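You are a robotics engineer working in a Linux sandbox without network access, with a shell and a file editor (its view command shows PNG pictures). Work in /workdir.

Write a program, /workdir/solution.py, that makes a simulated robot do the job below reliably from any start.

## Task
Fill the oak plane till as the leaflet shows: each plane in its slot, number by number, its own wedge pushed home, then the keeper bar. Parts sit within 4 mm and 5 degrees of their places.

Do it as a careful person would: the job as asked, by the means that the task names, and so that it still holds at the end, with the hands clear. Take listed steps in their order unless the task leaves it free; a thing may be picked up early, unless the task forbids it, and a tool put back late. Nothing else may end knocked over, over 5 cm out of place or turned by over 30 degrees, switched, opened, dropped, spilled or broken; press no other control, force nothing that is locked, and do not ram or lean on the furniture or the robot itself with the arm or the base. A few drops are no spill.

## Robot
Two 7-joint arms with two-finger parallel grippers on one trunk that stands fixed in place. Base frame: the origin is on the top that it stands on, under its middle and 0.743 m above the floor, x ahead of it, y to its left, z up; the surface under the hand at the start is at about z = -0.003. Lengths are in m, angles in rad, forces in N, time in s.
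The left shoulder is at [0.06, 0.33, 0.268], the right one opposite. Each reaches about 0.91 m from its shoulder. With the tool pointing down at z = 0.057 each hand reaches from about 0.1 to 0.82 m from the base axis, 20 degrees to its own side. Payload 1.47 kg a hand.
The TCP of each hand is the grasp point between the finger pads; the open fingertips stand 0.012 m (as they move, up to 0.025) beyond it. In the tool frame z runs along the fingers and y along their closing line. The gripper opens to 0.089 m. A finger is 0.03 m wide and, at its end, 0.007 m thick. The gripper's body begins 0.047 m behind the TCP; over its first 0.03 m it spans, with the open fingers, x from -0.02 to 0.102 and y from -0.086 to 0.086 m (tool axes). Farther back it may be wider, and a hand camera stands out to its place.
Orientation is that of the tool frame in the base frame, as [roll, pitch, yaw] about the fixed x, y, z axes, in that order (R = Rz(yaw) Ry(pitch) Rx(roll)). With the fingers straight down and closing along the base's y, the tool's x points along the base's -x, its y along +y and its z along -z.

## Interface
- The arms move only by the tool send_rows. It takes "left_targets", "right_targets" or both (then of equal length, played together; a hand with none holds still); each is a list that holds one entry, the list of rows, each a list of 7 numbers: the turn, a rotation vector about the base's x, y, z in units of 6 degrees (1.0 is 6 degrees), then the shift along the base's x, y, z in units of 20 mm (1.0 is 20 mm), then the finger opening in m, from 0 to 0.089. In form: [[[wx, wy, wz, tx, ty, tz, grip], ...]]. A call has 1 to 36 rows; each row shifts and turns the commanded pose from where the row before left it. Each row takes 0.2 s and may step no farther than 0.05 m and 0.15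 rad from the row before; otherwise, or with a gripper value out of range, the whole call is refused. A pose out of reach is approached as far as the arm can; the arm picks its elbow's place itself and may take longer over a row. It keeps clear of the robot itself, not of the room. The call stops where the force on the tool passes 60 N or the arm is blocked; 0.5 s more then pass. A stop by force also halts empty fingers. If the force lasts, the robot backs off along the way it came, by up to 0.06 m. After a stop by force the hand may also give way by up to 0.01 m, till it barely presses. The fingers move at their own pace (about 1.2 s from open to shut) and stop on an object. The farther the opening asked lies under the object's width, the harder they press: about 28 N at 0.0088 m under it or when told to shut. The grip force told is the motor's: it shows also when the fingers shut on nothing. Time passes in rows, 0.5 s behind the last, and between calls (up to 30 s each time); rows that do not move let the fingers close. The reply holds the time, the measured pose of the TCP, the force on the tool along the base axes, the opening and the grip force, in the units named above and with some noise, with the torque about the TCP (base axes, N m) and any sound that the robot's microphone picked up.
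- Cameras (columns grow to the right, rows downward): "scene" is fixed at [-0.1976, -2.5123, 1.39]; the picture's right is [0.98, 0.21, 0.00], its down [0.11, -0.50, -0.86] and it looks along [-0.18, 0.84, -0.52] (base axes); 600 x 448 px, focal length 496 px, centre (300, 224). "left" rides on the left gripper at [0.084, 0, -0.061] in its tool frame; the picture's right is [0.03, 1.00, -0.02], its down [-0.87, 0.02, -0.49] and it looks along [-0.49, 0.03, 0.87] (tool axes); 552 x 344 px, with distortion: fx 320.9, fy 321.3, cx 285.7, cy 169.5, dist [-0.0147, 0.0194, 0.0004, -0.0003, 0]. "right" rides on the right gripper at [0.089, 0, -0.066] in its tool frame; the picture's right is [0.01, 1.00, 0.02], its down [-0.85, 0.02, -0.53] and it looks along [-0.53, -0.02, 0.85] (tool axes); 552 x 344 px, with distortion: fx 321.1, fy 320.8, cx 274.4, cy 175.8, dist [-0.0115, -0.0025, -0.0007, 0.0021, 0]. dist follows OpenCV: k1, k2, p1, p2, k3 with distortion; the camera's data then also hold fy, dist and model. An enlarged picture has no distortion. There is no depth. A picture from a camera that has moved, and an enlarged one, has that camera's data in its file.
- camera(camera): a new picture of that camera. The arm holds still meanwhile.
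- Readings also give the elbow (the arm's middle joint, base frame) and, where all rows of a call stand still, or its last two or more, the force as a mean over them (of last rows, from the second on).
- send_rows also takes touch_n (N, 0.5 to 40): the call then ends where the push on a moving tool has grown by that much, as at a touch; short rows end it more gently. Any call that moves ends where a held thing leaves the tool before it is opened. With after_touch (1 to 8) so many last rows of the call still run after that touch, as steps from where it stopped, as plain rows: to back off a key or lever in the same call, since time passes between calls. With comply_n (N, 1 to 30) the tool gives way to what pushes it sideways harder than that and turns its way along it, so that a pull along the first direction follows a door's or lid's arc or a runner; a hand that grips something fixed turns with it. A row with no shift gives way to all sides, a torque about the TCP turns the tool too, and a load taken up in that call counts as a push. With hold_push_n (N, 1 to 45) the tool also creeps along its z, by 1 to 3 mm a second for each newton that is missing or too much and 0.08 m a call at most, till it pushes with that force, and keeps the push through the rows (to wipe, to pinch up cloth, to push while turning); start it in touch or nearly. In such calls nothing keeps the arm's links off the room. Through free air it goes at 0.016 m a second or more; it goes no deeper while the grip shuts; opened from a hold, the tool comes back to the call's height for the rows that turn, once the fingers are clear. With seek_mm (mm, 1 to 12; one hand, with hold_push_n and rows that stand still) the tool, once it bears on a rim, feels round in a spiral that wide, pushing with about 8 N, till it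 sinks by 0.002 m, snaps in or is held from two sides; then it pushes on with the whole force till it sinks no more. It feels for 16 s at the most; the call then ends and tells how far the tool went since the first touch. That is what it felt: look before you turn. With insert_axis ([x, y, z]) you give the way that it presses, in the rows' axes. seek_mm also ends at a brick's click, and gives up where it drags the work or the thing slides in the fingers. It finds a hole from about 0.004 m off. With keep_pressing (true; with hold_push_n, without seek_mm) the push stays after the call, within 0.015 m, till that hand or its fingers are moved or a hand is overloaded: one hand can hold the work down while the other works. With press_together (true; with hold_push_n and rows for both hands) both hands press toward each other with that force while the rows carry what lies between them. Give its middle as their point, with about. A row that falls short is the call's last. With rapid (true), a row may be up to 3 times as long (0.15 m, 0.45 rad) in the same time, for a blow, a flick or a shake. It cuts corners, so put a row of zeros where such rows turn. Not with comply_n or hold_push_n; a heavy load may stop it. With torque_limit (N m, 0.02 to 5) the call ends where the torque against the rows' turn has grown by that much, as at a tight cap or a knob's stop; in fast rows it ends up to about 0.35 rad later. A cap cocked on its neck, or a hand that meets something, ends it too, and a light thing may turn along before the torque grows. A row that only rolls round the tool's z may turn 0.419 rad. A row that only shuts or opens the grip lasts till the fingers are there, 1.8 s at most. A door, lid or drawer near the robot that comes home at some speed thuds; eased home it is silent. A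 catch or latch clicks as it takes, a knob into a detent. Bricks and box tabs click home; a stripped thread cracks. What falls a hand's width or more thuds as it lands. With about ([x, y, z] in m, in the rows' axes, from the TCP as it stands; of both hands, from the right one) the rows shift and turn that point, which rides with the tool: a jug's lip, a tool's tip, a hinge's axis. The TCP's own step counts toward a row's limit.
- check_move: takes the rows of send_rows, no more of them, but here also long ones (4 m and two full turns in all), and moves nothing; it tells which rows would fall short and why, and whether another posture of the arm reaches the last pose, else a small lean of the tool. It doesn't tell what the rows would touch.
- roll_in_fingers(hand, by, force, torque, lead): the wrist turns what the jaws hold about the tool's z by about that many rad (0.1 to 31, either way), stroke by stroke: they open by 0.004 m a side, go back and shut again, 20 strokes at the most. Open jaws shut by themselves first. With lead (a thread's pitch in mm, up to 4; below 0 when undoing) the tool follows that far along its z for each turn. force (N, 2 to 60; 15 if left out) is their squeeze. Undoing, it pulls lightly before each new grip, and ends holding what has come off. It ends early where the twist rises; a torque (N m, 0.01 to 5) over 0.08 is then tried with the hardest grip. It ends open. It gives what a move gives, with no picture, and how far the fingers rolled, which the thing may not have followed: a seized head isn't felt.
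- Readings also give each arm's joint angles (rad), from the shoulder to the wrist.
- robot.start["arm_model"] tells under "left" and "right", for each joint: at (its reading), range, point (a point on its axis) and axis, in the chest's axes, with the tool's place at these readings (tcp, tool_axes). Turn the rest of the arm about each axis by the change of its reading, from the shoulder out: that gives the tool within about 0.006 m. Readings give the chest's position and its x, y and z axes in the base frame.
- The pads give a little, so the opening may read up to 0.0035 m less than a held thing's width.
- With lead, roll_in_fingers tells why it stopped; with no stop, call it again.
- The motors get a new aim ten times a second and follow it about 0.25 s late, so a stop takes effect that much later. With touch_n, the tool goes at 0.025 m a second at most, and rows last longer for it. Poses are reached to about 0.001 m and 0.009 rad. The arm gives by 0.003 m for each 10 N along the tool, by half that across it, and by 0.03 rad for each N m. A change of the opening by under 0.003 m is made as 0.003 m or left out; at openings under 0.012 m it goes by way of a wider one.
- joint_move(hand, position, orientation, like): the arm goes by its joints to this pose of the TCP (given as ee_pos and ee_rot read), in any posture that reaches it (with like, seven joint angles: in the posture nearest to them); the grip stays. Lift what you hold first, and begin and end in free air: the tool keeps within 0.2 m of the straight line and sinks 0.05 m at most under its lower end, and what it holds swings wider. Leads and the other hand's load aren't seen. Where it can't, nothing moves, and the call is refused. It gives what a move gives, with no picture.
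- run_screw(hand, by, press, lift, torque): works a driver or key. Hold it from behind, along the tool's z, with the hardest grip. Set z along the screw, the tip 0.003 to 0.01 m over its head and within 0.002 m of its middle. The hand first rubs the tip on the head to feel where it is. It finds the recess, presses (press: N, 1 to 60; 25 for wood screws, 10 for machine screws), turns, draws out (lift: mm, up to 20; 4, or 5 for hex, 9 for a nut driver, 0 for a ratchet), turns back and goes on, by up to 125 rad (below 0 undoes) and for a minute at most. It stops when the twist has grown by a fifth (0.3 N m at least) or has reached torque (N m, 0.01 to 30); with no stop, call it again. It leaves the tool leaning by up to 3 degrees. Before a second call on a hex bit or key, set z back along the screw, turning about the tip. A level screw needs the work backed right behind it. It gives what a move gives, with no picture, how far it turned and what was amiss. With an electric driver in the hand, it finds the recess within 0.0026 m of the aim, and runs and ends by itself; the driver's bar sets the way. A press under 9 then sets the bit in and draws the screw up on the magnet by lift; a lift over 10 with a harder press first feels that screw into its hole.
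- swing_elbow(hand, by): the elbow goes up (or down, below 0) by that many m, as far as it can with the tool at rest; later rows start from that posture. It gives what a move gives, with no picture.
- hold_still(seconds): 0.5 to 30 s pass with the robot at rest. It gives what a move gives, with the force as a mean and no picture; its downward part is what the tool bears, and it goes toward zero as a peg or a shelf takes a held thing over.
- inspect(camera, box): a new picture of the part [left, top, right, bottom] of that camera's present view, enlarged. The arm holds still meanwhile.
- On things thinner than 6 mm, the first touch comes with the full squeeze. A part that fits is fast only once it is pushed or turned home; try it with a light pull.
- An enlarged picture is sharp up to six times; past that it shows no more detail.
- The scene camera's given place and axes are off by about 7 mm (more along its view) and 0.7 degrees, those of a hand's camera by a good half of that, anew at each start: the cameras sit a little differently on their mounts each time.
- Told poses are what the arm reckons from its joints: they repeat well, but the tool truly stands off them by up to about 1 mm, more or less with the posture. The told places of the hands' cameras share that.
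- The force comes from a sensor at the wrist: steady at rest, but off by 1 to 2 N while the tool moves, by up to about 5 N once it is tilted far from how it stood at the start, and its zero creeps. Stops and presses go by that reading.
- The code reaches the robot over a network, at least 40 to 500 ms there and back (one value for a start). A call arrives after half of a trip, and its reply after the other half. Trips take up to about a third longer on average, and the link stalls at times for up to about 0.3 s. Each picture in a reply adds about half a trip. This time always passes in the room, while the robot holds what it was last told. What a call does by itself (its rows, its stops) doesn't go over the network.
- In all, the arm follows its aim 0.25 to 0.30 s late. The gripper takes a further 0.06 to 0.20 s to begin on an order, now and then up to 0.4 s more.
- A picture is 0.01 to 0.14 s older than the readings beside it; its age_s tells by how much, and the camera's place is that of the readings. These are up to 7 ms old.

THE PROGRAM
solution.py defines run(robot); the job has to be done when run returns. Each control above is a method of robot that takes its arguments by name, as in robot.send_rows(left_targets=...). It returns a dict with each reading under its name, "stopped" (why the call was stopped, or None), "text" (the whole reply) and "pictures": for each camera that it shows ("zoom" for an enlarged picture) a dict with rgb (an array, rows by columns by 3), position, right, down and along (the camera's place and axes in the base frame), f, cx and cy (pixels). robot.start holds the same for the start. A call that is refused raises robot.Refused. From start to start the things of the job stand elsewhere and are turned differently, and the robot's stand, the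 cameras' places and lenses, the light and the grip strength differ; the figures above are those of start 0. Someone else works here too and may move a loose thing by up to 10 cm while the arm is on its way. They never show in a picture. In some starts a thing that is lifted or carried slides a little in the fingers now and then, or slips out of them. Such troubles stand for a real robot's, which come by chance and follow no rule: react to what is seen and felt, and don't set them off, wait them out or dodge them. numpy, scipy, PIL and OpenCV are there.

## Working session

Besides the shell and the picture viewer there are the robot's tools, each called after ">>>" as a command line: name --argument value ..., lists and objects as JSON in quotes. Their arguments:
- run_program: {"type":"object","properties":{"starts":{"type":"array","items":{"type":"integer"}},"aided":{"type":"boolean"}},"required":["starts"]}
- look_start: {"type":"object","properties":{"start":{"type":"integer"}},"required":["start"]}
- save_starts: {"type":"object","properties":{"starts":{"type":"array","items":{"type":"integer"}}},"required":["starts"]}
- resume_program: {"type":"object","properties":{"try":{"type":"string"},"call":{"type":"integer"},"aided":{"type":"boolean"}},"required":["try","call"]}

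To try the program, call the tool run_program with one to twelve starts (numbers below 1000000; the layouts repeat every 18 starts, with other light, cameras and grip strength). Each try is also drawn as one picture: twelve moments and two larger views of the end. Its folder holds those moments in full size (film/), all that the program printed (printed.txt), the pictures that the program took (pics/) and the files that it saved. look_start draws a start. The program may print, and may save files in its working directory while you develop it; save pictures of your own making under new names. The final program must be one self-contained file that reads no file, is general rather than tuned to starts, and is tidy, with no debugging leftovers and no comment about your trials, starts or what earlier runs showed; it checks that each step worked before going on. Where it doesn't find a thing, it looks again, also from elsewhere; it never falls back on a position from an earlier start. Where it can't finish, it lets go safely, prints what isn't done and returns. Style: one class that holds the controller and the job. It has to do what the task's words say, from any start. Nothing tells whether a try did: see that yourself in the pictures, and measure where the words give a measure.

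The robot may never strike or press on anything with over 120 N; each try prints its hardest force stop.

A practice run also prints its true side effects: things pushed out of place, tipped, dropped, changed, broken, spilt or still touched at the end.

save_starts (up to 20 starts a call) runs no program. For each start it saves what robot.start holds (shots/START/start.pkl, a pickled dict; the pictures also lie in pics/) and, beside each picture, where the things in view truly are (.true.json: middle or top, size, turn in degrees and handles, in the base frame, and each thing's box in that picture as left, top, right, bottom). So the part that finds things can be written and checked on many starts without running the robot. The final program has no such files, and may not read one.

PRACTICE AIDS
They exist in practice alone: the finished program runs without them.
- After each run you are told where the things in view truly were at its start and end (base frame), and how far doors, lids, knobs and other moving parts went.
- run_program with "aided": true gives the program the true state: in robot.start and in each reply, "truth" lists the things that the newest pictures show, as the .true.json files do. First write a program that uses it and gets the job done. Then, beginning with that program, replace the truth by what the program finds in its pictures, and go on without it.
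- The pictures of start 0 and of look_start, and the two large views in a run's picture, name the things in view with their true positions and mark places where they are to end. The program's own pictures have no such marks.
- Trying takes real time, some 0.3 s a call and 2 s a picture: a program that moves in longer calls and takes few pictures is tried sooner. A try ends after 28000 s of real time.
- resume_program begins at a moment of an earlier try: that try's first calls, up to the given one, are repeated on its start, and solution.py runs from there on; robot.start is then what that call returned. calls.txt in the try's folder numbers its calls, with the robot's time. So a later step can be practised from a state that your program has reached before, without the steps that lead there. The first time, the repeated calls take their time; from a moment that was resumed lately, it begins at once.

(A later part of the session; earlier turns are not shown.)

```bash
cd /workdir && ls && ls src dev && wc -l src/*.py && cat src/a_geometry.py
```

```text
data
dev
lay.py
pics
runs
shots
solution.py
src
start0
summ.py
dev:
ba.py
base.py
build.py
cal0.pkl
cal18.pkl
edge.py
lg.sh
log.py
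meas.py
mont.py
noise.py
off.py
phys.py
stats.py
t1.py
t10.py
t11.py
t12.py
t13.py
t14.py
t15.py
t16.py
t2.py
t3.py
t4.py
t5.py
t6.py
t7.py
t8.py
t9.py
tillfit.pkl
walls.pkl

src:
a_geometry.py
b_pictures.py
c_arms.py
d_seeing.py
e_finding.py
f_job.py
  337 src/a_geometry.py
  259 src/b_pictures.py
  256 src/c_arms.py
  149 src/d_seeing.py
  186 src/e_finding.py
  325 src/f_job.py
 1512 total
"""Fills the oak plane till: the five planes, their wedges, then the keeper bar.

Things are found by fitting edge models of them to the pictures of the hand cameras. Poses are
4 x 4 matrices in the base frame. The drawings are in mm at nominal size; their common scale,
the height of the top and the errors of the cameras are measured anew at each start.
"""
import itertools
from functools import partial
from types import SimpleNamespace as Record

import cv2
import numpy as np
from scipy.spatial.transform import Rotation

MM = 0.001
DEG = np.pi / 180
HANDS = ("left", "right")
UP = np.array([0.0, 0.0, 1.0])
DOWN = np.diag([-1.0, 1.0, -1.0])
WIDE_OPEN = 0.089
MAST = (-0.06, 0.0)
WALL_MARGIN = 0.005
UPPER_ARM_SPHERES = 4
HAND_SPHERES = 7
ATTEMPTS = 8

# The share of a thing's edges that a picture has to show, and the score that counts as a find.
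SEEN = {"plane": 0.45, "wedge": 0.45, "keeper": 0.45, "till": 0.3}
FOUND = 0.72

# From where a part in its place is looked at: distance, yaw and tilt.
VIEWS = {"plane": (0.27, -90, 15), "wedge": (0.25, -130, 40), "keeper": (0.33, -130, 30)}

# Planes: x runs from the heel, which bears the number, to the toe; z = 0 is the sole.
COLOURS = ("black", "orange", "cream", "red", "brown")
PLANE_WIDTHS = (20, 25, 30, 35, 40)
PLANE_HEIGHT = 68
MORTISE = (-24.0, -8.8)
BED_MOUTH = -22.0
BED_ANGLE = 55 * DEG

# Wedges: x runs from the middle of the head to the tip; z = 0 is the edge that lies on the bed.
WEDGE_WIDTHS = (8, 9.5, 11, 12.5, 14)
WEDGE_REACH = 108
HEAD_RADIUS = 11
HOME_DEPTH = 62.3
GROOVE_FLOOR = 8
REST_TOP = 14

# Till: x runs from the numbered rail to the pins, y to the left; z = 0 is its foot.
SLOT_X = 3.2
SLOT_Y = (108.0, 64.0, 15.0, -39.0, -98.0)
SLOT_FLOOR = 20
TILL_RIM = 42
POST_TOP = 88.7
PIN = (71.2, 128.8, 112)
KEEPER_HEIGHT = 14

# Colours against the green mat, as logarithms (red / green, green / blue, brightness), and their spread.
TINTS = {"black": ((0.21, -0.11, -0.7), (0.05, 0.08, 0.42)), "orange": ((0.55, 0.26, 0.05), (0.08, 0.17, 0.4)),
         "cream": ((0.24, 0.0, 0.55), (0.05, 0.07, 0.35)), "red": ((0.8, -0.02, -0.1), (0.11, 0.18, 0.3)),
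         "brown": ((0.38, 0.01, -0.12), (0.06, 0.1, 0.3)), "oak": ((0.32, 0.08, 0.3), (0.05, 0.08, 0.3)),
         "paper": ((0.16, -0.22, 0.7), (0.06, 0.1, 0.3)), "mat": ((0, 0, 0), (0.05, 0.08, 0.4))}


# ---------------------------------------------------------------- geometry

def turn(vector):
    return cv2.Rodrigues(np.asarray(vector, float))[0]


def turn_of(matrix):
    return cv2.Rodrigues(matrix[:3, :3])[0].ravel()


def frame(position=(0, 0, 0), rotation=np.eye(3)):
    pose = np.eye(4)
    pose[:3, :3] = rotation
    pose[:3, 3] = position
    return pose


def level(position, yaw):
    return frame(position, turn(yaw * UP))


def moved(pose, shift):
    return frame(pose[:3, 3] + shift, pose[:3, :3])


def raised(pose, height):
    return moved(pose, max(height - pose[2, 3], 0) * UP)


def close(first, second, millimetres, degrees):
    difference = inverse(first) @ second
    return norm(difference[:3, 3]) < millimetres * MM and norm(turn_of(difference)) < degrees * DEG


def inverse(pose):
    return np.linalg.inv(pose)


def apply(pose, points):
    return np.asarray(points) @ pose[:3, :3].T + pose[:3, 3]


def heading(pose):
    return np.arctan2(pose[1, 0], pose[0, 0])


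def wrap(angle):
    return (angle + np.pi) % (2 * np.pi) - np.pi


def norm(vectors):
    return np.linalg.norm(vectors, axis=-1)


def nudge(change):
    """A pose from three shifts and a rotation vector."""
    return frame(change[:3], turn(change[3:6]))


def pointing(yaw, lean=0.0):
    """The tool's orientation: its camera trails along yaw, and its fingers lean ahead by lean."""
    return turn(yaw * UP) @ turn([0, -lean, 0]) @ DOWN


def lean_and_yaw(pose):
    """Splits the tool's orientation into a lean from straight down (rotation vector) and a yaw."""
    axis = np.cross(-UP, pose[:3, 2])
    lean = axis / max(norm(axis), 1e-9) * np.arctan2(norm(axis), -pose[2, 2])
    return lean, heading(turn(-lean) @ pose[:3, :3] @ DOWN)


def between(start, goal, step, angle, eased=False):
    """Poses along a straight line, both ends included."""
    shift, spin = (goal - start)[:3, 3], turn_of(goal[:3, :3] @ start[:3, :3].T)
    count = max(norm(shift) / step, norm(spin) / angle, 0.5)
    shares = np.linspace(0, 1, int(np.ceil(count)) + 1)
    if eased:
        shares = np.r_[0, np.cumsum(np.convolve(np.diff(shares), np.ones(3) / 3))]
    return np.array([frame(start[:3, 3] + t * shift, turn(t * spin) @ start[:3, :3]) for t in shares])


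def as_spheres(points):
    return np.c_[points, np.zeros(len(points))]


def other_hand(hand):
    return HANDS[1 - HANDS.index(hand)]


def carried(poses, spheres):
    """Where spheres that ride with the tool are at each of its poses."""
    centres = spheres[:, :3] @ poses[:, :3, :3].transpose(0, 2, 1) + poses[:, None, :3, 3]
    return np.dstack([centres, np.tile(spheres[:, 3], (len(poses), 1))])


# ---------------------------------------------------------------- shapes

def rectangle(left, right, low, high):
    return [(left, low), (right, low), (right, high), (left, high)]


def arc(x, y, radius, first, last, count):
    angles = np.linspace(first, last, count) * DEG
    return [(x + radius * np.cos(a), y + radius * np.sin(a)) for a in angles]


def prism(outline, axis, low, high):
    """A convex, anticlockwise outline drawn out along an axis.

    Gives its edges (two ends and the normals of the two faces) and its bounding planes.
    """
    corners = np.insert(np.array(outline, float), axis, 0, axis=1)
    sides = np.roll(outline, -1, axis=0) - np.array(outline)
    normals = np.insert(sides[:, ::-1] * [1, -1] / norm(sides)[:, None], axis, 0, axis=1)
    along = np.eye(3)[axis]
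    low, high = sorted((low, high))
    edges = []
    for i, (a, b) in enumerate(zip(corners, np.roll(corners, -1, axis=0))):
        edges.append([a + low * along, b + low * along, normals[i], -along])
        edges.append([a + high * along, b + high * along, normals[i], along])
        edges.append([a + low * along, a + high * along, normals[i], normals[i - 1]])
    planes = np.vstack([np.c_[normals, (normals * corners).sum(1)], [*along, high], [*-along, -low]])
    return np.array(edges), planes


def box(x, y, z):
    return prism(rectangle(*sorted(x), *sorted(y)), 2, *z)


def marking(outline, axis, height):
    """The rim of a hole in the face that lies at that height along the axis."""
    corners = np.insert(np.array(outline, float), axis, height, axis=1)
    normal = np.eye(3)[axis] * np.sign(height)
    return np.array([[a, b, normal, normal / 2] for a, b in zip(corners, np.roll(corners, -1, axis=0))])


def make_shape(prisms, markings=(), scale=1.0, step=10):
    """Joins prisms into a shape in metres: long lines, short edges, convex solids and points inside."""
    lines = np.concatenate([edges for edges, _ in prisms] + list(markings))
    pieces = []
    for a, b, first, second in lines:
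        cuts = np.linspace(a, b, int(np.ceil(norm(b - a) / step)) + 1)
        pieces += [[p, q, first, second] for p, q in zip(cuts, cuts[1:])]
    edges = np.array(pieces)
    for _, planes in prisms:
        for out, back in ((2, 3), (3, 2)):
            beside = edges[:, :2].mean(1) + 0.3 * edges[:, out] - 0.05 * edges[:, back]
            edges = edges[(beside @ planes[:, :3].T > planes[:, 3]).any(1)]
    edges[:, :2] *= scale * MM
    lines[:, :2] *= scale * MM
    points = edges[:, :2].mean(1)
    low, high = lines[:, 0].min(0), lines[:, 0].max(0)
    solids = [planes * [1, 1, 1, scale * MM] for _, planes in prisms]
    inside = low + (high - low) * (np.arange(1, 200)[:, None] * [0.8192, 0.6710, 0.5497] % 1)
    return Record(edges=edges, lines=lines, points=points, middle=(low + high) / 2, size=high - low,
                  solids=solids, core=inside[clearance(inside, solids) < -1.5 * MM][:24])


def till_shape(scale):
    rim, floor, neck = TILL_RIM, SLOT_FLOOR, TILL_RIM - 4
    front, back, side = SLOT_X - 96.4, SLOT_X + 96.4, 138
    prisms = [box((-114.3, 114.3), (-side, side), (0, floor)),
              prism([(-114.3, floor), (front, floor), (front, neck), (front - 2.5, rim), (-114.3, rim)],
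                    1, -side, side),
              prism([(back, floor), (114.3, floor), (114.3, rim), (back + 2.5, rim), (back, neck)],
                    1, -side, side)]
    slots = [(y - width / 2 - 0.8, y + width / 2 + 0.8) for y, width in zip(SLOT_Y, PLANE_WIDTHS)]
    for right, left in zip([s[1] for s in slots] + [-side], [side] + [s[0] for s in slots]):
        outline = [(right, floor), (left, floor)]
        outline += [(left, rim)] if left == side else [(left, neck), (left - 2.5, rim)]
        outline += [(right, rim)] if right == -side else [(right + 2.5, rim), (right, neck)]
        prisms.append(prism(outline, 0, front, back))
    for sign in (1, -1):
        prisms.append(box((PIN[0] - 12, PIN[0] + 12), (sign * 121.8, sign * 136.3), (rim, POST_TOP)))
        prisms.append(prism(arc(PIN[0], sign * PIN[1], 4, 0, 336, 15), 2, POST_TOP, PIN[2] - 2.5))
    floors = [marking(rectangle(front, back, *slot), 2, floor) for slot in slots]
    return make_shape(prisms, floors, scale, step=20)


def plane_shape(index, scale):
    half, slit, top = PLANE_WIDTHS[index] / 2, WEDGE_WIDTHS[index] / 2 + 0.55, PLANE_HEIGHT
    outline = [(-95, 0), (95, 0)] + arc(87, top - 8, 8, 0, 90, 5) + arc(-81, top - 14, 14, 90, 180, 5)
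    holes = [marking(rectangle(*MORTISE, -slit, slit), 2, top)]
    holes += [marking(arc(20, 23, 10, 0, 315, 8), 1, y) for y in (half, -half)]
    return make_shape([prism(outline, 1, -half, half)], holes, scale, step=14)


def wedge_shape(index, scale):
    half = WEDGE_WIDTHS[index] / 2
    outlines = ([(25.3, 0), (WEDGE_REACH, 0), (WEDGE_REACH, 1.9), (25.3, 16.4)], rectangle(0, 25.3, 0, 11.4),
                arc(0, HEAD_RADIUS, HEAD_RADIUS, -90, 247.5, 16))
    return make_shape([prism(outline, 1, -half, half) for outline in outlines], scale=scale)


def keeper_shape(scale):
    outline = (arc(139, 8, 4, 0, 90, 5) + arc(-139, 8, 4, 90, 180, 5)
               + arc(-139, -8, 4, 180, 270, 5) + arc(139, -8, 4, 270, 360, 5))
    holes = [marking(arc(x, 0, 4.8, 0, 330, 12), 2, z)
             for x in (PIN[1], -PIN[1]) for z in (KEEPER_HEIGHT, -0.01)]
    return make_shape([prism(outline, 2, 0, KEEPER_HEIGHT)], holes, scale, step=16)


def leaflet_shape(_scale):
    """The leaflet on its stand, which has one size; x runs from its lower edge to the back."""
    return make_shape([prism([(0, 0), (193, 0), (135, 265)], 1, -210, 210)], step=30)


def fingertip(opening):
    """How far the fingertips stand beyond the TCP: the fingers swing on links."""
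    return np.sqrt(0.055 ** 2 - (opening / 2 - 0.009) ** 2) - 0.030


def finger_shape(opening):
    """The front ends of the fingers in the tool frame: a pad on a plate, either side."""
    tip, gap = fingertip(opening) / MM, opening / MM / 2
    prisms = []
    for half, end, radius, inner, outer in ((15, tip - 1, 2.5, 0.1, 1.4), (16, tip, 3, 1.4, 7.1)):
        outline = ([(-half, tip - 20), (half, tip - 20)] + arc(half - radius, end - radius, radius, 0, 90, 5)
                   + arc(radius - half, end - radius, radius, 90, 180, 5))
        prisms += [prism(outline, 1, sign * (gap + inner), sign * (gap + outer)) for sign in (1, -1)]
    shape = make_shape(prisms, step=4.1)
    shape.edges = shape.edges[shape.points[:, 2] > (tip - 19) * MM]
    return shape


def finger_boxes(opening):
    """Boxes that cover the fingers in a picture."""
    tip, gap = fingertip(opening), opening / 2
    return [box((-0.017, 0.018), (sign * (gap - 0.0005), sign * (gap + thick)), (-0.07, end))
            for sign in (1, -1) for thick, end in ((0.009, tip + 0.001), (0.016, tip - 0.010), (0.04, tip - 0.04))]


def finger_solids(opening):
    return [planes for _, planes in finger_boxes(opening)]


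def hand_spheres(opening, camera):
    """Spheres (x, y, z, radius) in the tool frame that stand for the fingers, gripper and camera."""
    tip, gap = fingertip(opening), opening / 2
    half = [(x, y, tip - depth, 0) for depth in np.arange(0, 0.051, 0.005)
            for x in np.linspace(-1, 1, 5) * (0.016 if depth else 0.014) for y in (gap, gap + 0.007 + 0.5 * depth)]
    half += [(0, gap + 0.024, tip - 0.061, 0.02), (0, gap / 2 + 0.035, -0.075, 0.024), (0, 0.02, -0.1, 0.04)]
    middle = [(0, 0, -0.135, 0.042), (0, 0, -0.17, 0.044), (0, 0, -0.205, 0.047), (0, 0, -0.24, 0.052),
              (-0.045, 0, -0.1, 0.026), (*apply(camera, [0, 0, -0.008]), 0.02), (0.07, 0, -0.1, 0.018)]
    return np.vstack([half, np.array(half) * [1, -1, 1, 1], middle])


def arm_spheres(poses, places):
    """Coarse spheres along an arm from the shoulder to the fingers, for each of its postures."""
    links = ((1, 2, UPPER_ARM_SPHERES), (3, 5, 7), (5, 6, 2))
    centres = np.hstack([np.linspace(places[:, a], places[:, b], count, axis=1) for a, b, count in links])
    hand = np.array([(0, 0, -0.24, 0.05), (0, 0, -0.17, 0.045), (0, 0, -0.11, 0.05), (0.085, 0, -0.075, 0.025),
                     (0, 0.04, -0.055, 0.03), (0, -0.04, -0.055, 0.03), (0, 0, -0.01, 0.03)])
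    return np.hstack([np.dstack([centres, np.full(centres.shape[:2], 0.055)]), carried(poses, hand)])


def clearance(points, solids):
    """How far each point lies outside the solids, or a little less; below zero inside."""
    return np.min([(points @ s[:, :3].T - s[:, 3]).max(-1) for s in solids], axis=0)


def hidden(points, eye, solids):
    """Which points have one of the solids between them and the eye."""
    blocked = np.zeros(len(points), bool)
    for planes in solids:
        near = points @ planes[:, :3].T - planes[:, 3] + 0.2 * MM
        far = eye @ planes[:, :3].T - planes[:, 3] + 0.2 * MM
        crossing = near / (near - far - 1e-12)
        enters = np.where(near > far, crossing, 0).max(1).clip(0, None)
        blocked |= enters < np.where(near <= far, crossing, 1).min(1).clip(None, 1)
    return blocked
```

```bash
cd /workdir && cat src/b_pictures.py src/c_arms.py
```

```text
# ---------------------------------------------------------------- pictures

def told_pose(picture):
    axes = np.array([picture["right"], picture["down"], picture["along"]]).T
    return frame(picture["position"], Rotation.from_matrix(axes).as_matrix())


def make_view(picture, **details):
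    """A picture freed of distortion and grain, with its camera's data."""
    focal = np.array([picture["f"], picture.get("fy", picture["f"])], np.float32)
    centre = np.array([picture["cx"], picture["cy"]], np.float32) - 0.5
    image = np.asarray(picture["rgb"], np.float32)
    if "dist" in picture:
        lens = np.array([[focal[0], 0, centre[0]], [0, focal[1], centre[1]], [0, 0, 1]], float)
        maps = cv2.initUndistortRectifyMap(lens, np.array(picture["dist"]), None, lens, image.shape[1::-1], cv2.CV_32FC1)
        image = cv2.remap(image, *maps, cv2.INTER_CUBIC, borderMode=cv2.BORDER_REPLICATE).clip(0, 255)
    return Record(image=cv2.GaussianBlur(image, (0, 0), 0.7), focal=focal, centre=centre,
                  told=told_pose(picture), **details)


def project(view, points):
    """Pixels of points that are given in the camera's frame."""
    return points[..., :2] / np.maximum(points[..., 2:], 1e-3) * view.focal + view.centre


def in_picture(view, pixels):
    return ((pixels > 3) & (pixels < np.array(view.image.shape[1::-1]) - 4)).all(-1)


def sample(image, pixels):
    grid = pixels.reshape(-1, pixels.shape[-2], 2).astype(np.float32)
    values = cv2.remap(image, grid, None, cv2.INTER_LINEAR, borderMode=cv2.BORDER_REPLICATE)
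    return values.reshape(pixels.shape[:-1] + image.shape[2:])


def greenness(colours):
    return np.log(colours + 10) @ [-0.5, 1, -0.5]


def unobstructed(view, points, screens):
    """Which points of the camera's frame are seen; screens are solids with their poses there."""
    seen = in_picture(view, project(view, points))
    for solids, pose in screens:
        back = inverse(pose)
        seen[seen] = ~hidden(apply(back, points[seen]), back[:3, 3], solids)
    return seen


def facing(edges, eye):
    """Which edges show from the eye: creases on the near side, rounded faces at their outline."""
    sides = np.einsum("ij,ikj->ik", eye - edges[:, :2].mean(1), edges[:, 2:]) > 0
    rounded = (edges[:, 2] * edges[:, 3]).sum(1) > 0.9
    return np.where(rounded, sides[:, 0] ^ sides[:, 1], sides.any(1))


def visible_edges(view, shape, pose, screens):
    """The ends of the short edges that are seen of a shape at that pose in the camera's frame."""
    eye = inverse(pose)[:3, 3]
    ends = shape.edges[facing(shape.edges, eye), :2]
    pixels = project(view, apply(pose, ends))
    ends = ends[in_picture(view, pixels).all(1) & (norm(pixels[:, 1] - pixels[:, 0]) > 0.7)]
    ends = ends[~hidden(ends.mean(1), eye, shape.solids)]
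    return ends[unobstructed(view, apply(pose, ends.reshape(-1, 3)), screens).reshape(-1, 2).all(1)]


def firmness(contrast):
    """From a relative change of colour per pixel to a belief in an edge, 0 to 1."""
    return contrast ** 2 / (contrast ** 2 + 0.035 ** 2)


def scan(view, pixels, reach):
    """Looks for edges of the picture across each short edge, up to reach pixels either way."""
    run = pixels[:, 1] - pixels[:, 0]
    normals = run[:, ::-1] * [-1, 1] / norm(run)[:, None]
    steps = np.arange(-np.ceil(reach) - 2, np.ceil(reach) + 3)
    along = np.linspace(0.1, 0.9, 7)[:, None, None]
    grid = pixels[:, :1, None] + run[:, None, None] * along + normals[:, None, None] * steps[:, None]
    profile = sample(view.image, grid).mean(1)
    slope = norm(profile[:, 2:] - profile[:, :-2]) / 2
    before, here, after = slope[:, :-2], slope[:, 1:-1], slope[:, 2:]
    peak = (here > before) & (here >= after)
    offsets = steps[2:-2] + peak * 0.5 * (before - after) / np.minimum(before - 2 * here + after, -1e-6)
    return Record(normals=normals, offsets=offsets, lengths=norm(run), middles=pixels.mean(1),
                  belief=peak * firmness(here / (profile[:, 2:-2].mean(2) + 25)))


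def best_shift(scans, slopes, random):
    """A random search for the change of parameters that lays most edges on edges of the pictures."""
    count = slopes[0].shape[1]
    tries = np.zeros((1, count))
    for width in (1.2, 0.4, 0.15):
        tries = np.repeat(tries, 600 // len(tries), axis=0)
        tries[1:] += width * random.standard_normal((len(tries) - 1, count))
        score, total = np.zeros(len(tries)), 0.0
        for found, slope in zip(scans, slopes):
            size = found.belief.shape[1]
            blur = max(0.8, 0.25 * width * np.median(norm(slope)))
            table = cv2.GaussianBlur(found.belief, (0, 1), blur) * blur * 2.5
            columns = np.rint(tries @ slope.T + size // 2).astype(int).clip(0, size - 1)
            weights = np.minimum(found.lengths, 12)
            score += np.minimum(table, 1)[np.arange(len(slope)), columns] @ weights
            total += weights.sum()
        tries = tries[np.argsort(0.002 * (tries ** 2).sum(1) - score / total)[:12]]
    return tries[0]


def align(place, spread, reaches, searches=0):
    """Finds the parameters that lay shapes on their pictures.

    place(parameters) lists (view, shape, pose in the camera's frame, screens); spread is how far
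    each parameter is expected to be off. Random searches come first, then one robust
    least-squares step for each reach, the distance in mm within which an edge is looked for.
    """
    spread = np.asarray(spread, float)
    basis = np.diag(spread)[spread > 0]
    state = np.zeros(len(basis))
    random = np.random.default_rng(0)
    for reach in [None] * searches + list(reaches):
        nudged = [place(state @ basis + 1e-3 * row) for row in basis]
        scans, slopes, rows = [], [], []
        for k, (view, shape, pose, screens) in enumerate(place(state @ basis)):
            ends = visible_edges(view, shape, pose, screens)
            if len(ends) < 3:
                continue
            points = apply(pose, ends)
            pixels = project(view, points)
            motion = np.stack([project(view, apply(n[k][2], ends)).mean(1) - pixels.mean(1) for n in nudged], 1) * 1e3
            if reach is None:
                span = min(3 * np.sqrt((motion ** 2).sum((1, 2))).mean() + 2, 150)
            else:
                span = max(1.6, reach * MM * view.focal[0] / points[..., 2].mean())
            found = scan(view, pixels, span)
            scans.append(found)
            slopes.append((motion * found.normals[:, None]).sum(2))
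            nearest = np.arange(len(ends)), (found.belief * np.exp(-(found.offsets / span) ** 2)).argmax(1)
            weights = found.belief[nearest] * np.minimum(found.lengths, 12) / 12
            rows.append(np.c_[found.offsets[nearest], weights, np.full(len(ends), span / 2)])
        if not scans:
            break
        if reach is None:
            state += best_shift(scans, slopes, random)
            continue
        slope, (offsets, weights, tolerance) = np.vstack(slopes), np.vstack(rows).T
        step = np.zeros_like(state)
        for _ in range(5):
            weighted = slope.T * weights / (1 + ((slope @ step - offsets) / tolerance) ** 2) ** 2
            step = np.linalg.solve(weighted @ slope + np.eye(len(state)), weighted @ offsets - state)
        state += step
    return state @ basis


def support(placed, tolerance=1.0):
    """The share of the visible edges that the pictures show within tolerance mm, and their amount.

    Edges of a rare direction, such as the ends of a long part, count for more.
    """
    found_weight, total = 0.0, 0.0
    for view, shape, pose, screens in placed:
        points = apply(pose, visible_edges(view, shape, pose, screens))
        if len(points):
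            span = max(1.0, tolerance * MM * view.focal[0] / points[..., 2].mean())
            found = scan(view, project(view, points), 2 * span)
            weights = np.minimum(found.lengths, 6) / 6
            directions = found.normals.T * weights @ found.normals / weights.sum() + 0.1 * np.eye(2)
            weights *= 0.7 * (found.normals @ inverse(directions) * found.normals).sum(1)
            found_weight += (found.belief * np.exp(-0.5 * (found.offsets / span) ** 2)).max(1) @ weights
            total += weights.sum()
    return found_weight / (total + 3), total


def prepare_search(view):
    """Adds the picture's straight lines, its edges in eight directions and its likeness to each colour."""
    tone = np.log(view.image + 20)
    red, green, blue = cv2.split(tone)
    segments = [np.zeros((0, 2, 2))]
    for channel in (130 * (tone.mean(2) - 3.7), 128 + 300 * (red - green), 128 + 250 * (green - blue)):
        lines = cv2.createLineSegmentDetector(quant=1.0).detect(channel.clip(0, 255).astype(np.uint8))[0]
        if lines is not None:
            segments.append(lines.reshape(-1, 2, 2))
    view.segments = np.concatenate(segments)
    smooth = cv2.GaussianBlur(view.image, (0, 0), 0.8)
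    shade = 8 * (smooth.mean(2, keepdims=True) + 25)
    across, down = (cv2.Sobel(smooth, cv2.CV_32F, *order) / shade for order in ((1, 0), (0, 1)))
    slopes = [norm(np.cos(a) * across + np.sin(a) * down) for a in np.arange(8, dtype=np.float32) * np.pi / 8]
    view.edge_maps = np.array([cv2.dilate(firmness((slopes[k - 4] - slopes[k]).clip(0, None)), np.ones((3, 3)))
                               for k in range(8)])
    tint = np.log(view.image + 5) @ np.array([[1, -1, 0], [0, 1, -1], [1 / 3] * 3], np.float32).T
    green = greenness(view.image)
    tint -= np.median(tint[green >= min(0.6 * np.percentile(green, 97), green.max())], axis=0)
    view.likeness = {colour: np.exp(-(tint - np.float32(middle)) ** 2 @ np.float32(spread) ** -2 / 8)
                     for colour, (middle, spread) in TINTS.items()}
    return view


def rays_of_lines(view, camera):
    """The directions, in the base frame, to both ends of the picture's straight lines."""
    rays = np.dstack([(view.segments - view.centre) / view.focal, np.ones((len(view.segments), 2))])
    rays = rays @ camera[:3, :3].T
    return rays[(rays[..., 2] < -0.3).all(1)]


def poses_on_lines(view, camera, shape, rest, step):
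    """Poses, resting like rest, in which a long edge of the shape lies on a line of the picture."""
    rays, eye, places = rays_of_lines(view, camera), camera[:3, 3], [np.zeros((0, 3))]
    lengths = norm(shape.lines[:, 1] - shape.lines[:, 0])
    for line in shape.lines[lengths > 0.8 * lengths.max()]:
        ends, normals = apply(rest, line[:2]), line[2:] @ rest[:3, :3].T
        length = norm((ends[1] - ends[0])[:2])
        for pair in (rays, rays[:, ::-1]):
            hits = eye[:2] + pair[..., :2] * ((ends[:, 2] - eye[2]) / pair[..., 2])[..., None]
            hits = hits @ [1, 1j]
            seen = abs(hits[:, 1] - hits[:, 0])
            way = (hits[:, 1] - hits[:, 0]) / seen
            spin = way * length / ((ends[1] - ends[0]) @ [1, 1j, 0])
            toward = (eye @ [1, 1j, 0] - hits.mean(1)) / spin
            toward = np.c_[toward.real, toward.imag, np.full(len(toward), eye[2] - ends[0, 2])]
            keep = (seen > 0.3 * length) & (seen < 1.7 * length) & (toward @ normals.T > 0).any(1)
            slides = np.arange(-0.4 * length, 0.4 * length, step)
            origin = (hits.mean(1) - spin * (ends.mean(0) @ [1, 1j, 0]))[:, None] + way[:, None] * slides
            keep = keep[:, None] & (abs(slides) < abs(length - seen)[:, None] / 2 + 2 * step)
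            places.append(np.c_[origin[keep].real, origin[keep].imag, np.angle(spin)[keep.nonzero()[0]]])
    places = np.vstack(places)
    places = places[np.unique(np.rint(places / (step / 2, step / 2, 0.02)) @ [1e7, 1e3, 1], return_index=True)[1]]
    poses = np.tile(np.eye(4), (len(places), 1, 1))
    poses[:, 0, 0] = poses[:, 1, 1] = np.cos(places[:, 2])
    poses[:, 1, 0], poses[:, 0, 1] = np.sin(places[:, 2]), -np.sin(places[:, 2])
    poses[:, :2, 3] = places[:, :2]
    return poses @ rest


def pixels_at(view, poses, points):
    """The pixels of a shape's points for each of many poses in the camera's frame."""
    poses, points = poses.astype(np.float32), points.astype(np.float32)
    return project(view, points @ poses[:, :3, :3].transpose(0, 2, 1) + poses[:, None, :3, 3])


def cells(view, pixels):
    column, row = np.moveaxis((pixels + 0.5).clip(0, np.array(view.image.shape[1::-1], np.float32) - 1), -1, 0)
    return row.astype(int), column.astype(int)


def tint_votes(view, poses, thing):
    """For each pose how many points of the thing show in its colour, and how many are in view."""
    cell = cells(view, pixels_at(view, poses, thing.shape.core))
    return np.array([(view.likeness[thing.colour][cell] * view.free[cell]).sum(1), view.free[cell].sum(1)])


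def edge_votes(view, poses, thing):
    """For each pose how many edges of the thing show in the picture, and how many should."""
    edges = thing.shape.edges[(thing.shape.edges[:, 2] * thing.shape.edges[:, 3]).sum(1) < 0.9]
    edges = edges[np.random.default_rng(0).permutation(len(edges))[:120]]
    first, second = (pixels_at(view, poses, edges[:, k]) for k in (0, 1))
    run, cell = second - first, cells(view, (first + second) / 2)
    direction = np.rint(np.arctan2(run[..., 1], run[..., 0]) * 8 / np.pi).astype(int) % 8
    eyes = inverse(poses)[:, :3, 3]
    front = [eyes @ edges[:, k].T > (edges[:, 0] * edges[:, k]).sum(1) for k in (2, 3)]
    weights = (front[0] | front[1]) * view.free[cell] * np.minimum(np.hypot(run[..., 0], run[..., 1]), 6) / 6
    return np.array([(view.edge_maps[(direction, *cell)] * weights).sum(1), weights.sum(1)])


# ---------------------------------------------------------------- the robot and its job

class TillFiller:
    """Controls both arms and does the job. A step that fails raises RuntimeError and is tried anew."""

    def __init__(self, robot):
        self.robot = robot
        self.readings = robot.start
        self.chest = np.array(robot.start["chest position"])
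        self.arms = {hand: Record(**{key: np.array(value) for key, value in robot.start["arm_model"][hand].items()})
                     for hand in HANDS}
        self.mounts = {hand: inverse(self.tool(hand)) @ told_pose(robot.start["pictures"][hand]) for hand in HANDS}
        self.camera_errors = {hand: np.eye(4) for hand in HANDS}
        self.openings = {hand: WIDE_OPEN for hand in HANDS}
        self.aims = {hand: self.tool(hand) for hand in HANDS}
        self.held = {hand: None for hand in HANDS}
        self.parked = {hand: False for hand in HANDS}
        self.top, self.walls = -0.003, []
        self.first_views, self.finger_views, self.overviews = [], [], []
        self.till = self.new_thing("oak", "till", till_shape)
        self.leaflet = self.new_thing("paper", "leaflet", leaflet_shape)
        self.planes = [self.new_thing(colour, "plane", plane_shape, i) for i, colour in enumerate(COLOURS)]
        self.wedges = [self.new_thing(colour, "wedge", wedge_shape, i) for i, colour in enumerate(COLOURS)]
        self.keeper = self.new_thing("oak", "keeper", keeper_shape)
        self.parts = self.planes + self.wedges + [self.keeper]
        self.things = self.parts + [self.till, self.leaflet]
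        self.set_scale(1.0)

    @staticmethod
    def new_thing(colour, kind, drawing, index=None):
        return Record(name=f"{colour} {kind}", kind=kind, index=index, colour=colour,
                      draw=drawing if index is None else partial(drawing, index),
                      pose=None, near=None, in_hand=None, done=False)

    def set_scale(self, scale):
        self.scale, self.unit = scale, scale * MM
        for thing in self.things:
            thing.shape = thing.draw(scale)

    # ------------------------------------------------------------ readings and kinematics

    def tool(self, hand):
        rotation = Rotation.from_euler("xyz", self.readings[f"{hand}_ee_rot"])
        return frame(self.readings[f"{hand}_ee_pos"], rotation.as_matrix())

    def joints(self, hand):
        return np.array(self.readings[f"{hand}_joint angles"])

    def force(self, hand):
        return np.array(self.readings[f"{hand}_contact_force"])

    def gap(self, hand):
        return self.readings[f"{hand}_gripper_width"]

    def chain(self, hand, joints):
        """The tool's pose, and a point on each joint's axis and its direction."""
        arm, pose, points, axes = self.arms[hand], frame(self.chest), [], []
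        for point, axis, angle in zip(arm.point, arm.axis, joints - arm.at):
            points.append(apply(pose, point))
            axes.append(pose[:3, :3] @ axis)
            rotation = turn(axis * angle)
            pose = pose @ frame(point - rotation @ point, rotation)
        return pose @ frame(arm.tcp, arm.tool_axes.T), np.array(points), np.array(axes)

    def track(self, hand, joints, poses, moving=np.ones(7)):
        """The joint angles with which the arm would follow the poses, or None."""
        angles = []
        for goal in poses:
            for _ in range(8):
                pose, points, axes = self.chain(hand, joints)
                error = np.r_[goal[:3, 3] - pose[:3, 3], 0.3 * turn_of(goal[:3, :3] @ pose[:3, :3].T)]
                if norm(error) < 0.3 * MM:
                    break
                jacobian = np.vstack([np.cross(axes, pose[:3, 3] - points).T, 0.3 * axes.T]) * moving
                joints = joints + jacobian.T @ np.linalg.solve(jacobian @ jacobian.T + 1e-4 * np.eye(6), error)
            else:
                return None
            angles.append(joints)
        return np.array(angles)

    def posture(self, hand, goal):
        """The joint angles that reach a pose with the elbow up, or None."""
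        arm = self.arms[hand]
        wrist = apply(goal, [0, 0, -0.25]) - arm.point[0]
        joints = np.array([np.sign(arm.axis[0, 2]) * np.arctan2(wrist[1], wrist[0]), 0, 0, 2, 0, np.pi - 2, 0])
        spin = lean_and_yaw(goal)[1] - lean_and_yaw(self.chain(hand, joints)[0])[1]
        joints[6] = -np.sign(arm.axis[6] @ arm.tool_axes[2]) * spin
        way = between(self.chain(hand, joints)[0], goal, 0.15, 0.5)
        angles = self.track(hand, joints, way, moving=np.arange(7) != 2)
        return None if angles is None else wrap(angles[-1])

    # ------------------------------------------------------------ planning

    def body(self, hand, opening, load=None, in_hand=None):
        """Spheres in the tool frame for a hand and what it carries."""
        spheres = hand_spheres(opening, self.mounts[hand])
        if load is None:
            return spheres
        return np.vstack([spheres, as_spheres(apply(in_hand, load.shape.points))])

    def present_body(self, hand):
        load = self.held[hand]
        return self.body(hand, max(self.gap(hand), self.openings[hand]), load, load and load.in_hand)

    def room(self, spheres, ignored=()):
        """How far each sphere in the base frame is from the walls and things, up to 0.1 m."""
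        centres, radii = spheres[..., :3], spheres[..., 3]
        free = np.full(radii.shape, 0.1)
        for wall in self.walls:
            free = np.minimum(free, centres @ wall[:3] - wall[3] - radii - WALL_MARGIN)
        for thing in self.things:
            if thing.pose is None or thing.in_hand is not None or any(thing is other for other in ignored):
                continue
            local = apply(inverse(thing.pose), centres)
            distance = norm((abs(local - thing.shape.middle) - thing.shape.size / 2).clip(0, None))
            near = distance - radii < 0.03
            distance[near] = clearance(local[near], thing.shape.solids)
            free = np.minimum(free, distance - radii)
        return free

    def own_room(self, hand, poses, places):
        """How far the hand and forearm stay from the robot's columns, mast and other arm."""
        other = other_hand(hand)
        own = arm_spheres(poses, places)
        fixed = [(*self.arms[side].point[0, :2], z, 0.06) for side in HANDS for z in np.arange(0, 0.3, 0.04)]
        fixed += [(*MAST, z, 0.06) for z in np.arange(0, 0.8, 0.05)]
        other_pose, other_places, _ = self.chain(other, self.joints(other))
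        spheres = np.vstack([fixed, arm_spheres(other_pose[None], other_places[None])[0]])
        moving = own[:, UPPER_ARM_SPHERES:, None]
        return (norm(moving[..., :3] - spheres[:, :3]) - moving[..., 3] - spheres[:, 3]).min((1, 2))

    def leg(self, hand, angles, body, ignored, straight):
        """A stretch of a move through these joint angles with the room it has; None if the arm can't."""
        if angles is None:
            return None
        poses, places, _ = map(np.array, zip(*(self.chain(hand, joints) for joints in angles)))
        limits = self.arms[hand].range
        slack = np.minimum(angles - limits[:, 0], limits[:, 1] - angles).min(1)
        apart = self.own_room(hand, poses, places)
        if slack[-1] < 0.04 or slack.min() < 0 or apart[-1] < 0 or apart.min() < min(0, apart[0] - MM):
            return None
        room = np.minimum(self.room(carried(poses, body), ignored).min(1),
                          self.room(arm_spheres(poses, places)[:, :-HAND_SPHERES], ignored).min(1))
        return Record(goal=poses[-1], joints=angles[-1], room=room, straight=straight)

    def line(self, hand, joints, goal, body, ignored=()):
        """A leg on which the tool goes straight to the goal."""
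        angles = self.track(hand, joints, between(self.chain(hand, joints)[0], goal, 0.015, 0.15))
        return self.leg(hand, angles, body, ignored, straight=True)

    def swing(self, hand, joints, last, body, ignored):
        """A leg on which the joints turn evenly to the last angles."""
        count = int(abs((last - joints) * [4, 4, 3, 4, 2, 2, 1]).max() / 0.15) + 2
        return self.leg(hand, np.linspace(joints, last, count), body, ignored, straight=False)

    def route(self, hand, joints, goal, body, ignored=()):
        """Legs that lead up, across and down to the goal without touching anything, or None."""
        start, last = self.chain(hand, joints)[0], self.posture(hand, goal)
        there = last is not None and self.leg(hand, last[None], body, ignored, straight=True)
        if not there or there.room[0] < 2 * MM:
            return None
        needed = min(0.012, there.room[0] - MM, self.room(carried(start[None], body), ignored).min() - MM)
        lowest = min((body[:, :3] @ pose[2, :3] - body[:, 3]).min() for pose in (start, goal))
        height = max(start[2, 3], self.top + 0.1 - lowest if norm((goal - start)[:2, 3]) > 0.05 else 0)
        hub = self.posture(hand, frame([0.33, 0.6 * self.arms[hand].point[0, 1], 0.3], pointing(np.pi)))
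        for extra, wrists in ((0, ()), (0.045, ()), (0.1, ()), (0.17, ()), (0.1, (joints[6], last[6]))):
            rise = self.line(hand, joints, raised(start, min(height + extra, 0.3)), body, ignored)
            over = self.posture(hand, raised(goal, min(height + extra, 0.3)))
            if rise is None or over is None:
                continue
            stops = [rise.joints, *(np.r_[hub[:6], wrist] for wrist in wrists), over]
            legs = [rise] + [self.swing(hand, a, b, body, ignored) for a, b in zip(stops, stops[1:])]
            legs.append(self.line(hand, over, goal, body, ignored))
            if None in legs:
                continue
            wide = 0.02 if extra < 0.1 else min(0.02, rise.room[-1] - MM, legs[-1].room[0] - MM)
            if all(leg.room.min() >= (needed if leg.straight else wide) for leg in legs):
                return legs
        return None

    # ------------------------------------------------------------ moving

    def rows(self, hand, poses):
        poses = [self.aims[hand], *poses]
        return [np.r_[turn_of(b[:3, :3] @ a[:3, :3].T) / (6 * DEG), (b - a)[:3, 3] / 0.02, self.openings[hand]].tolist()
                for a, b in zip(poses, poses[1:])]

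    def note(self, hand, reply, aim):
        """Keeps the readings, and the commanded pose, which the arm meets only to about a millimetre."""
        self.readings = reply
        miss = inverse(aim) @ self.tool(hand)
        shift, spin = (error * max(0.2, 1 - play / (norm(error) + 1e-9))
                       for error, play in ((miss[:3, 3], 1.2 * MM), (turn_of(miss), 0.01)))
        self.aims[hand] = self.tool(hand) if reply["stopped"] else aim @ frame(shift, turn(spin))
        self.parked[hand] = False
        load = self.held[hand]
        if load and (self.gap(hand) < 3 * MM or "left the tool" in (reply["stopped"] or "")):
            self.forget(load)
            self.held[hand] = load.in_hand = None
            raise RuntimeError(f"the {load.name} slipped out of the {hand} hand")
        return reply["stopped"]

    def send(self, hand, poses, **options):
        """Moves the tool through the poses, a row each. Tells why it was stopped, if it was."""
        for part in np.array_split(poses, -(-len(poses) // 36)):
            reply = self.robot.send_rows(**{f"{hand}_targets": [self.rows(hand, part)]}, **options)
            if self.note(hand, reply, part[-1]):
                break
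        return self.readings["stopped"]

    def glide(self, hand, goal, step=0.012, **options):
        """A straight move."""
        return self.send(hand, between(self.aims[hand], goal, step, 0.1, eased=step > 0.02)[1:], **options)

    def move(self, hand, goal, step=0.012):
        """A straight move through free air."""
        if self.glide(hand, goal, step) or not close(self.tool(hand), goal, 6, 3):
            raise RuntimeError(f"the {hand} arm didn't get there: {self.readings['stopped'] or 'it fell short'}")

    def follow(self, hand, legs):
        for leg in legs:
            if close(self.aims[hand], leg.goal, 2, 1) and (leg.straight or abs(leg.joints - self.joints(hand)).max() < 0.2):
                continue
            if leg.straight:
                self.move(hand, leg.goal, 0.04 if leg.room.min() > 0.015 else 0.015)
                continue
            try:
                reply = self.robot.joint_move(
                    hand=hand, position=leg.goal[:3, 3].tolist(), like=leg.joints.tolist(),
                    orientation=Rotation.from_matrix(leg.goal[:3, :3]).as_euler("xyz").tolist())
            except self.robot.Refused as refusal:
                raise RuntimeError(f"the {hand} arm can't swing there: {refusal}") from None
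            if self.note(hand, reply, leg.goal):
                raise RuntimeError(f"the {hand} arm didn't get there: {reply['stopped']}")

    def travel(self, hand, goals):
        """Goes to the first of these poses that can be reached freely."""
        for goal in goals:
            legs = self.route(hand, self.joints(hand), goal, self.present_body(hand))
            if legs:
                return self.follow(hand, legs)
        raise RuntimeError(f"the {hand} arm has no free way")

    def set_fingers(self, hand, opening):
        self.openings[hand] = float(np.clip(opening, 0, WIDE_OPEN))
        self.send(hand, [self.aims[hand]])

    def park(self, hand):
        """Takes a hand up and out of the way."""
        if not self.parked[hand]:
            side = self.arms[hand].point[0, 1]
            self.travel(hand, [frame([0.27, side * out, 0.48], pointing(-np.sign(side) * 100 * DEG))
                               for out in (1.5, 1.3, 1.1, 0.9)])
            self.parked[hand] = True
```

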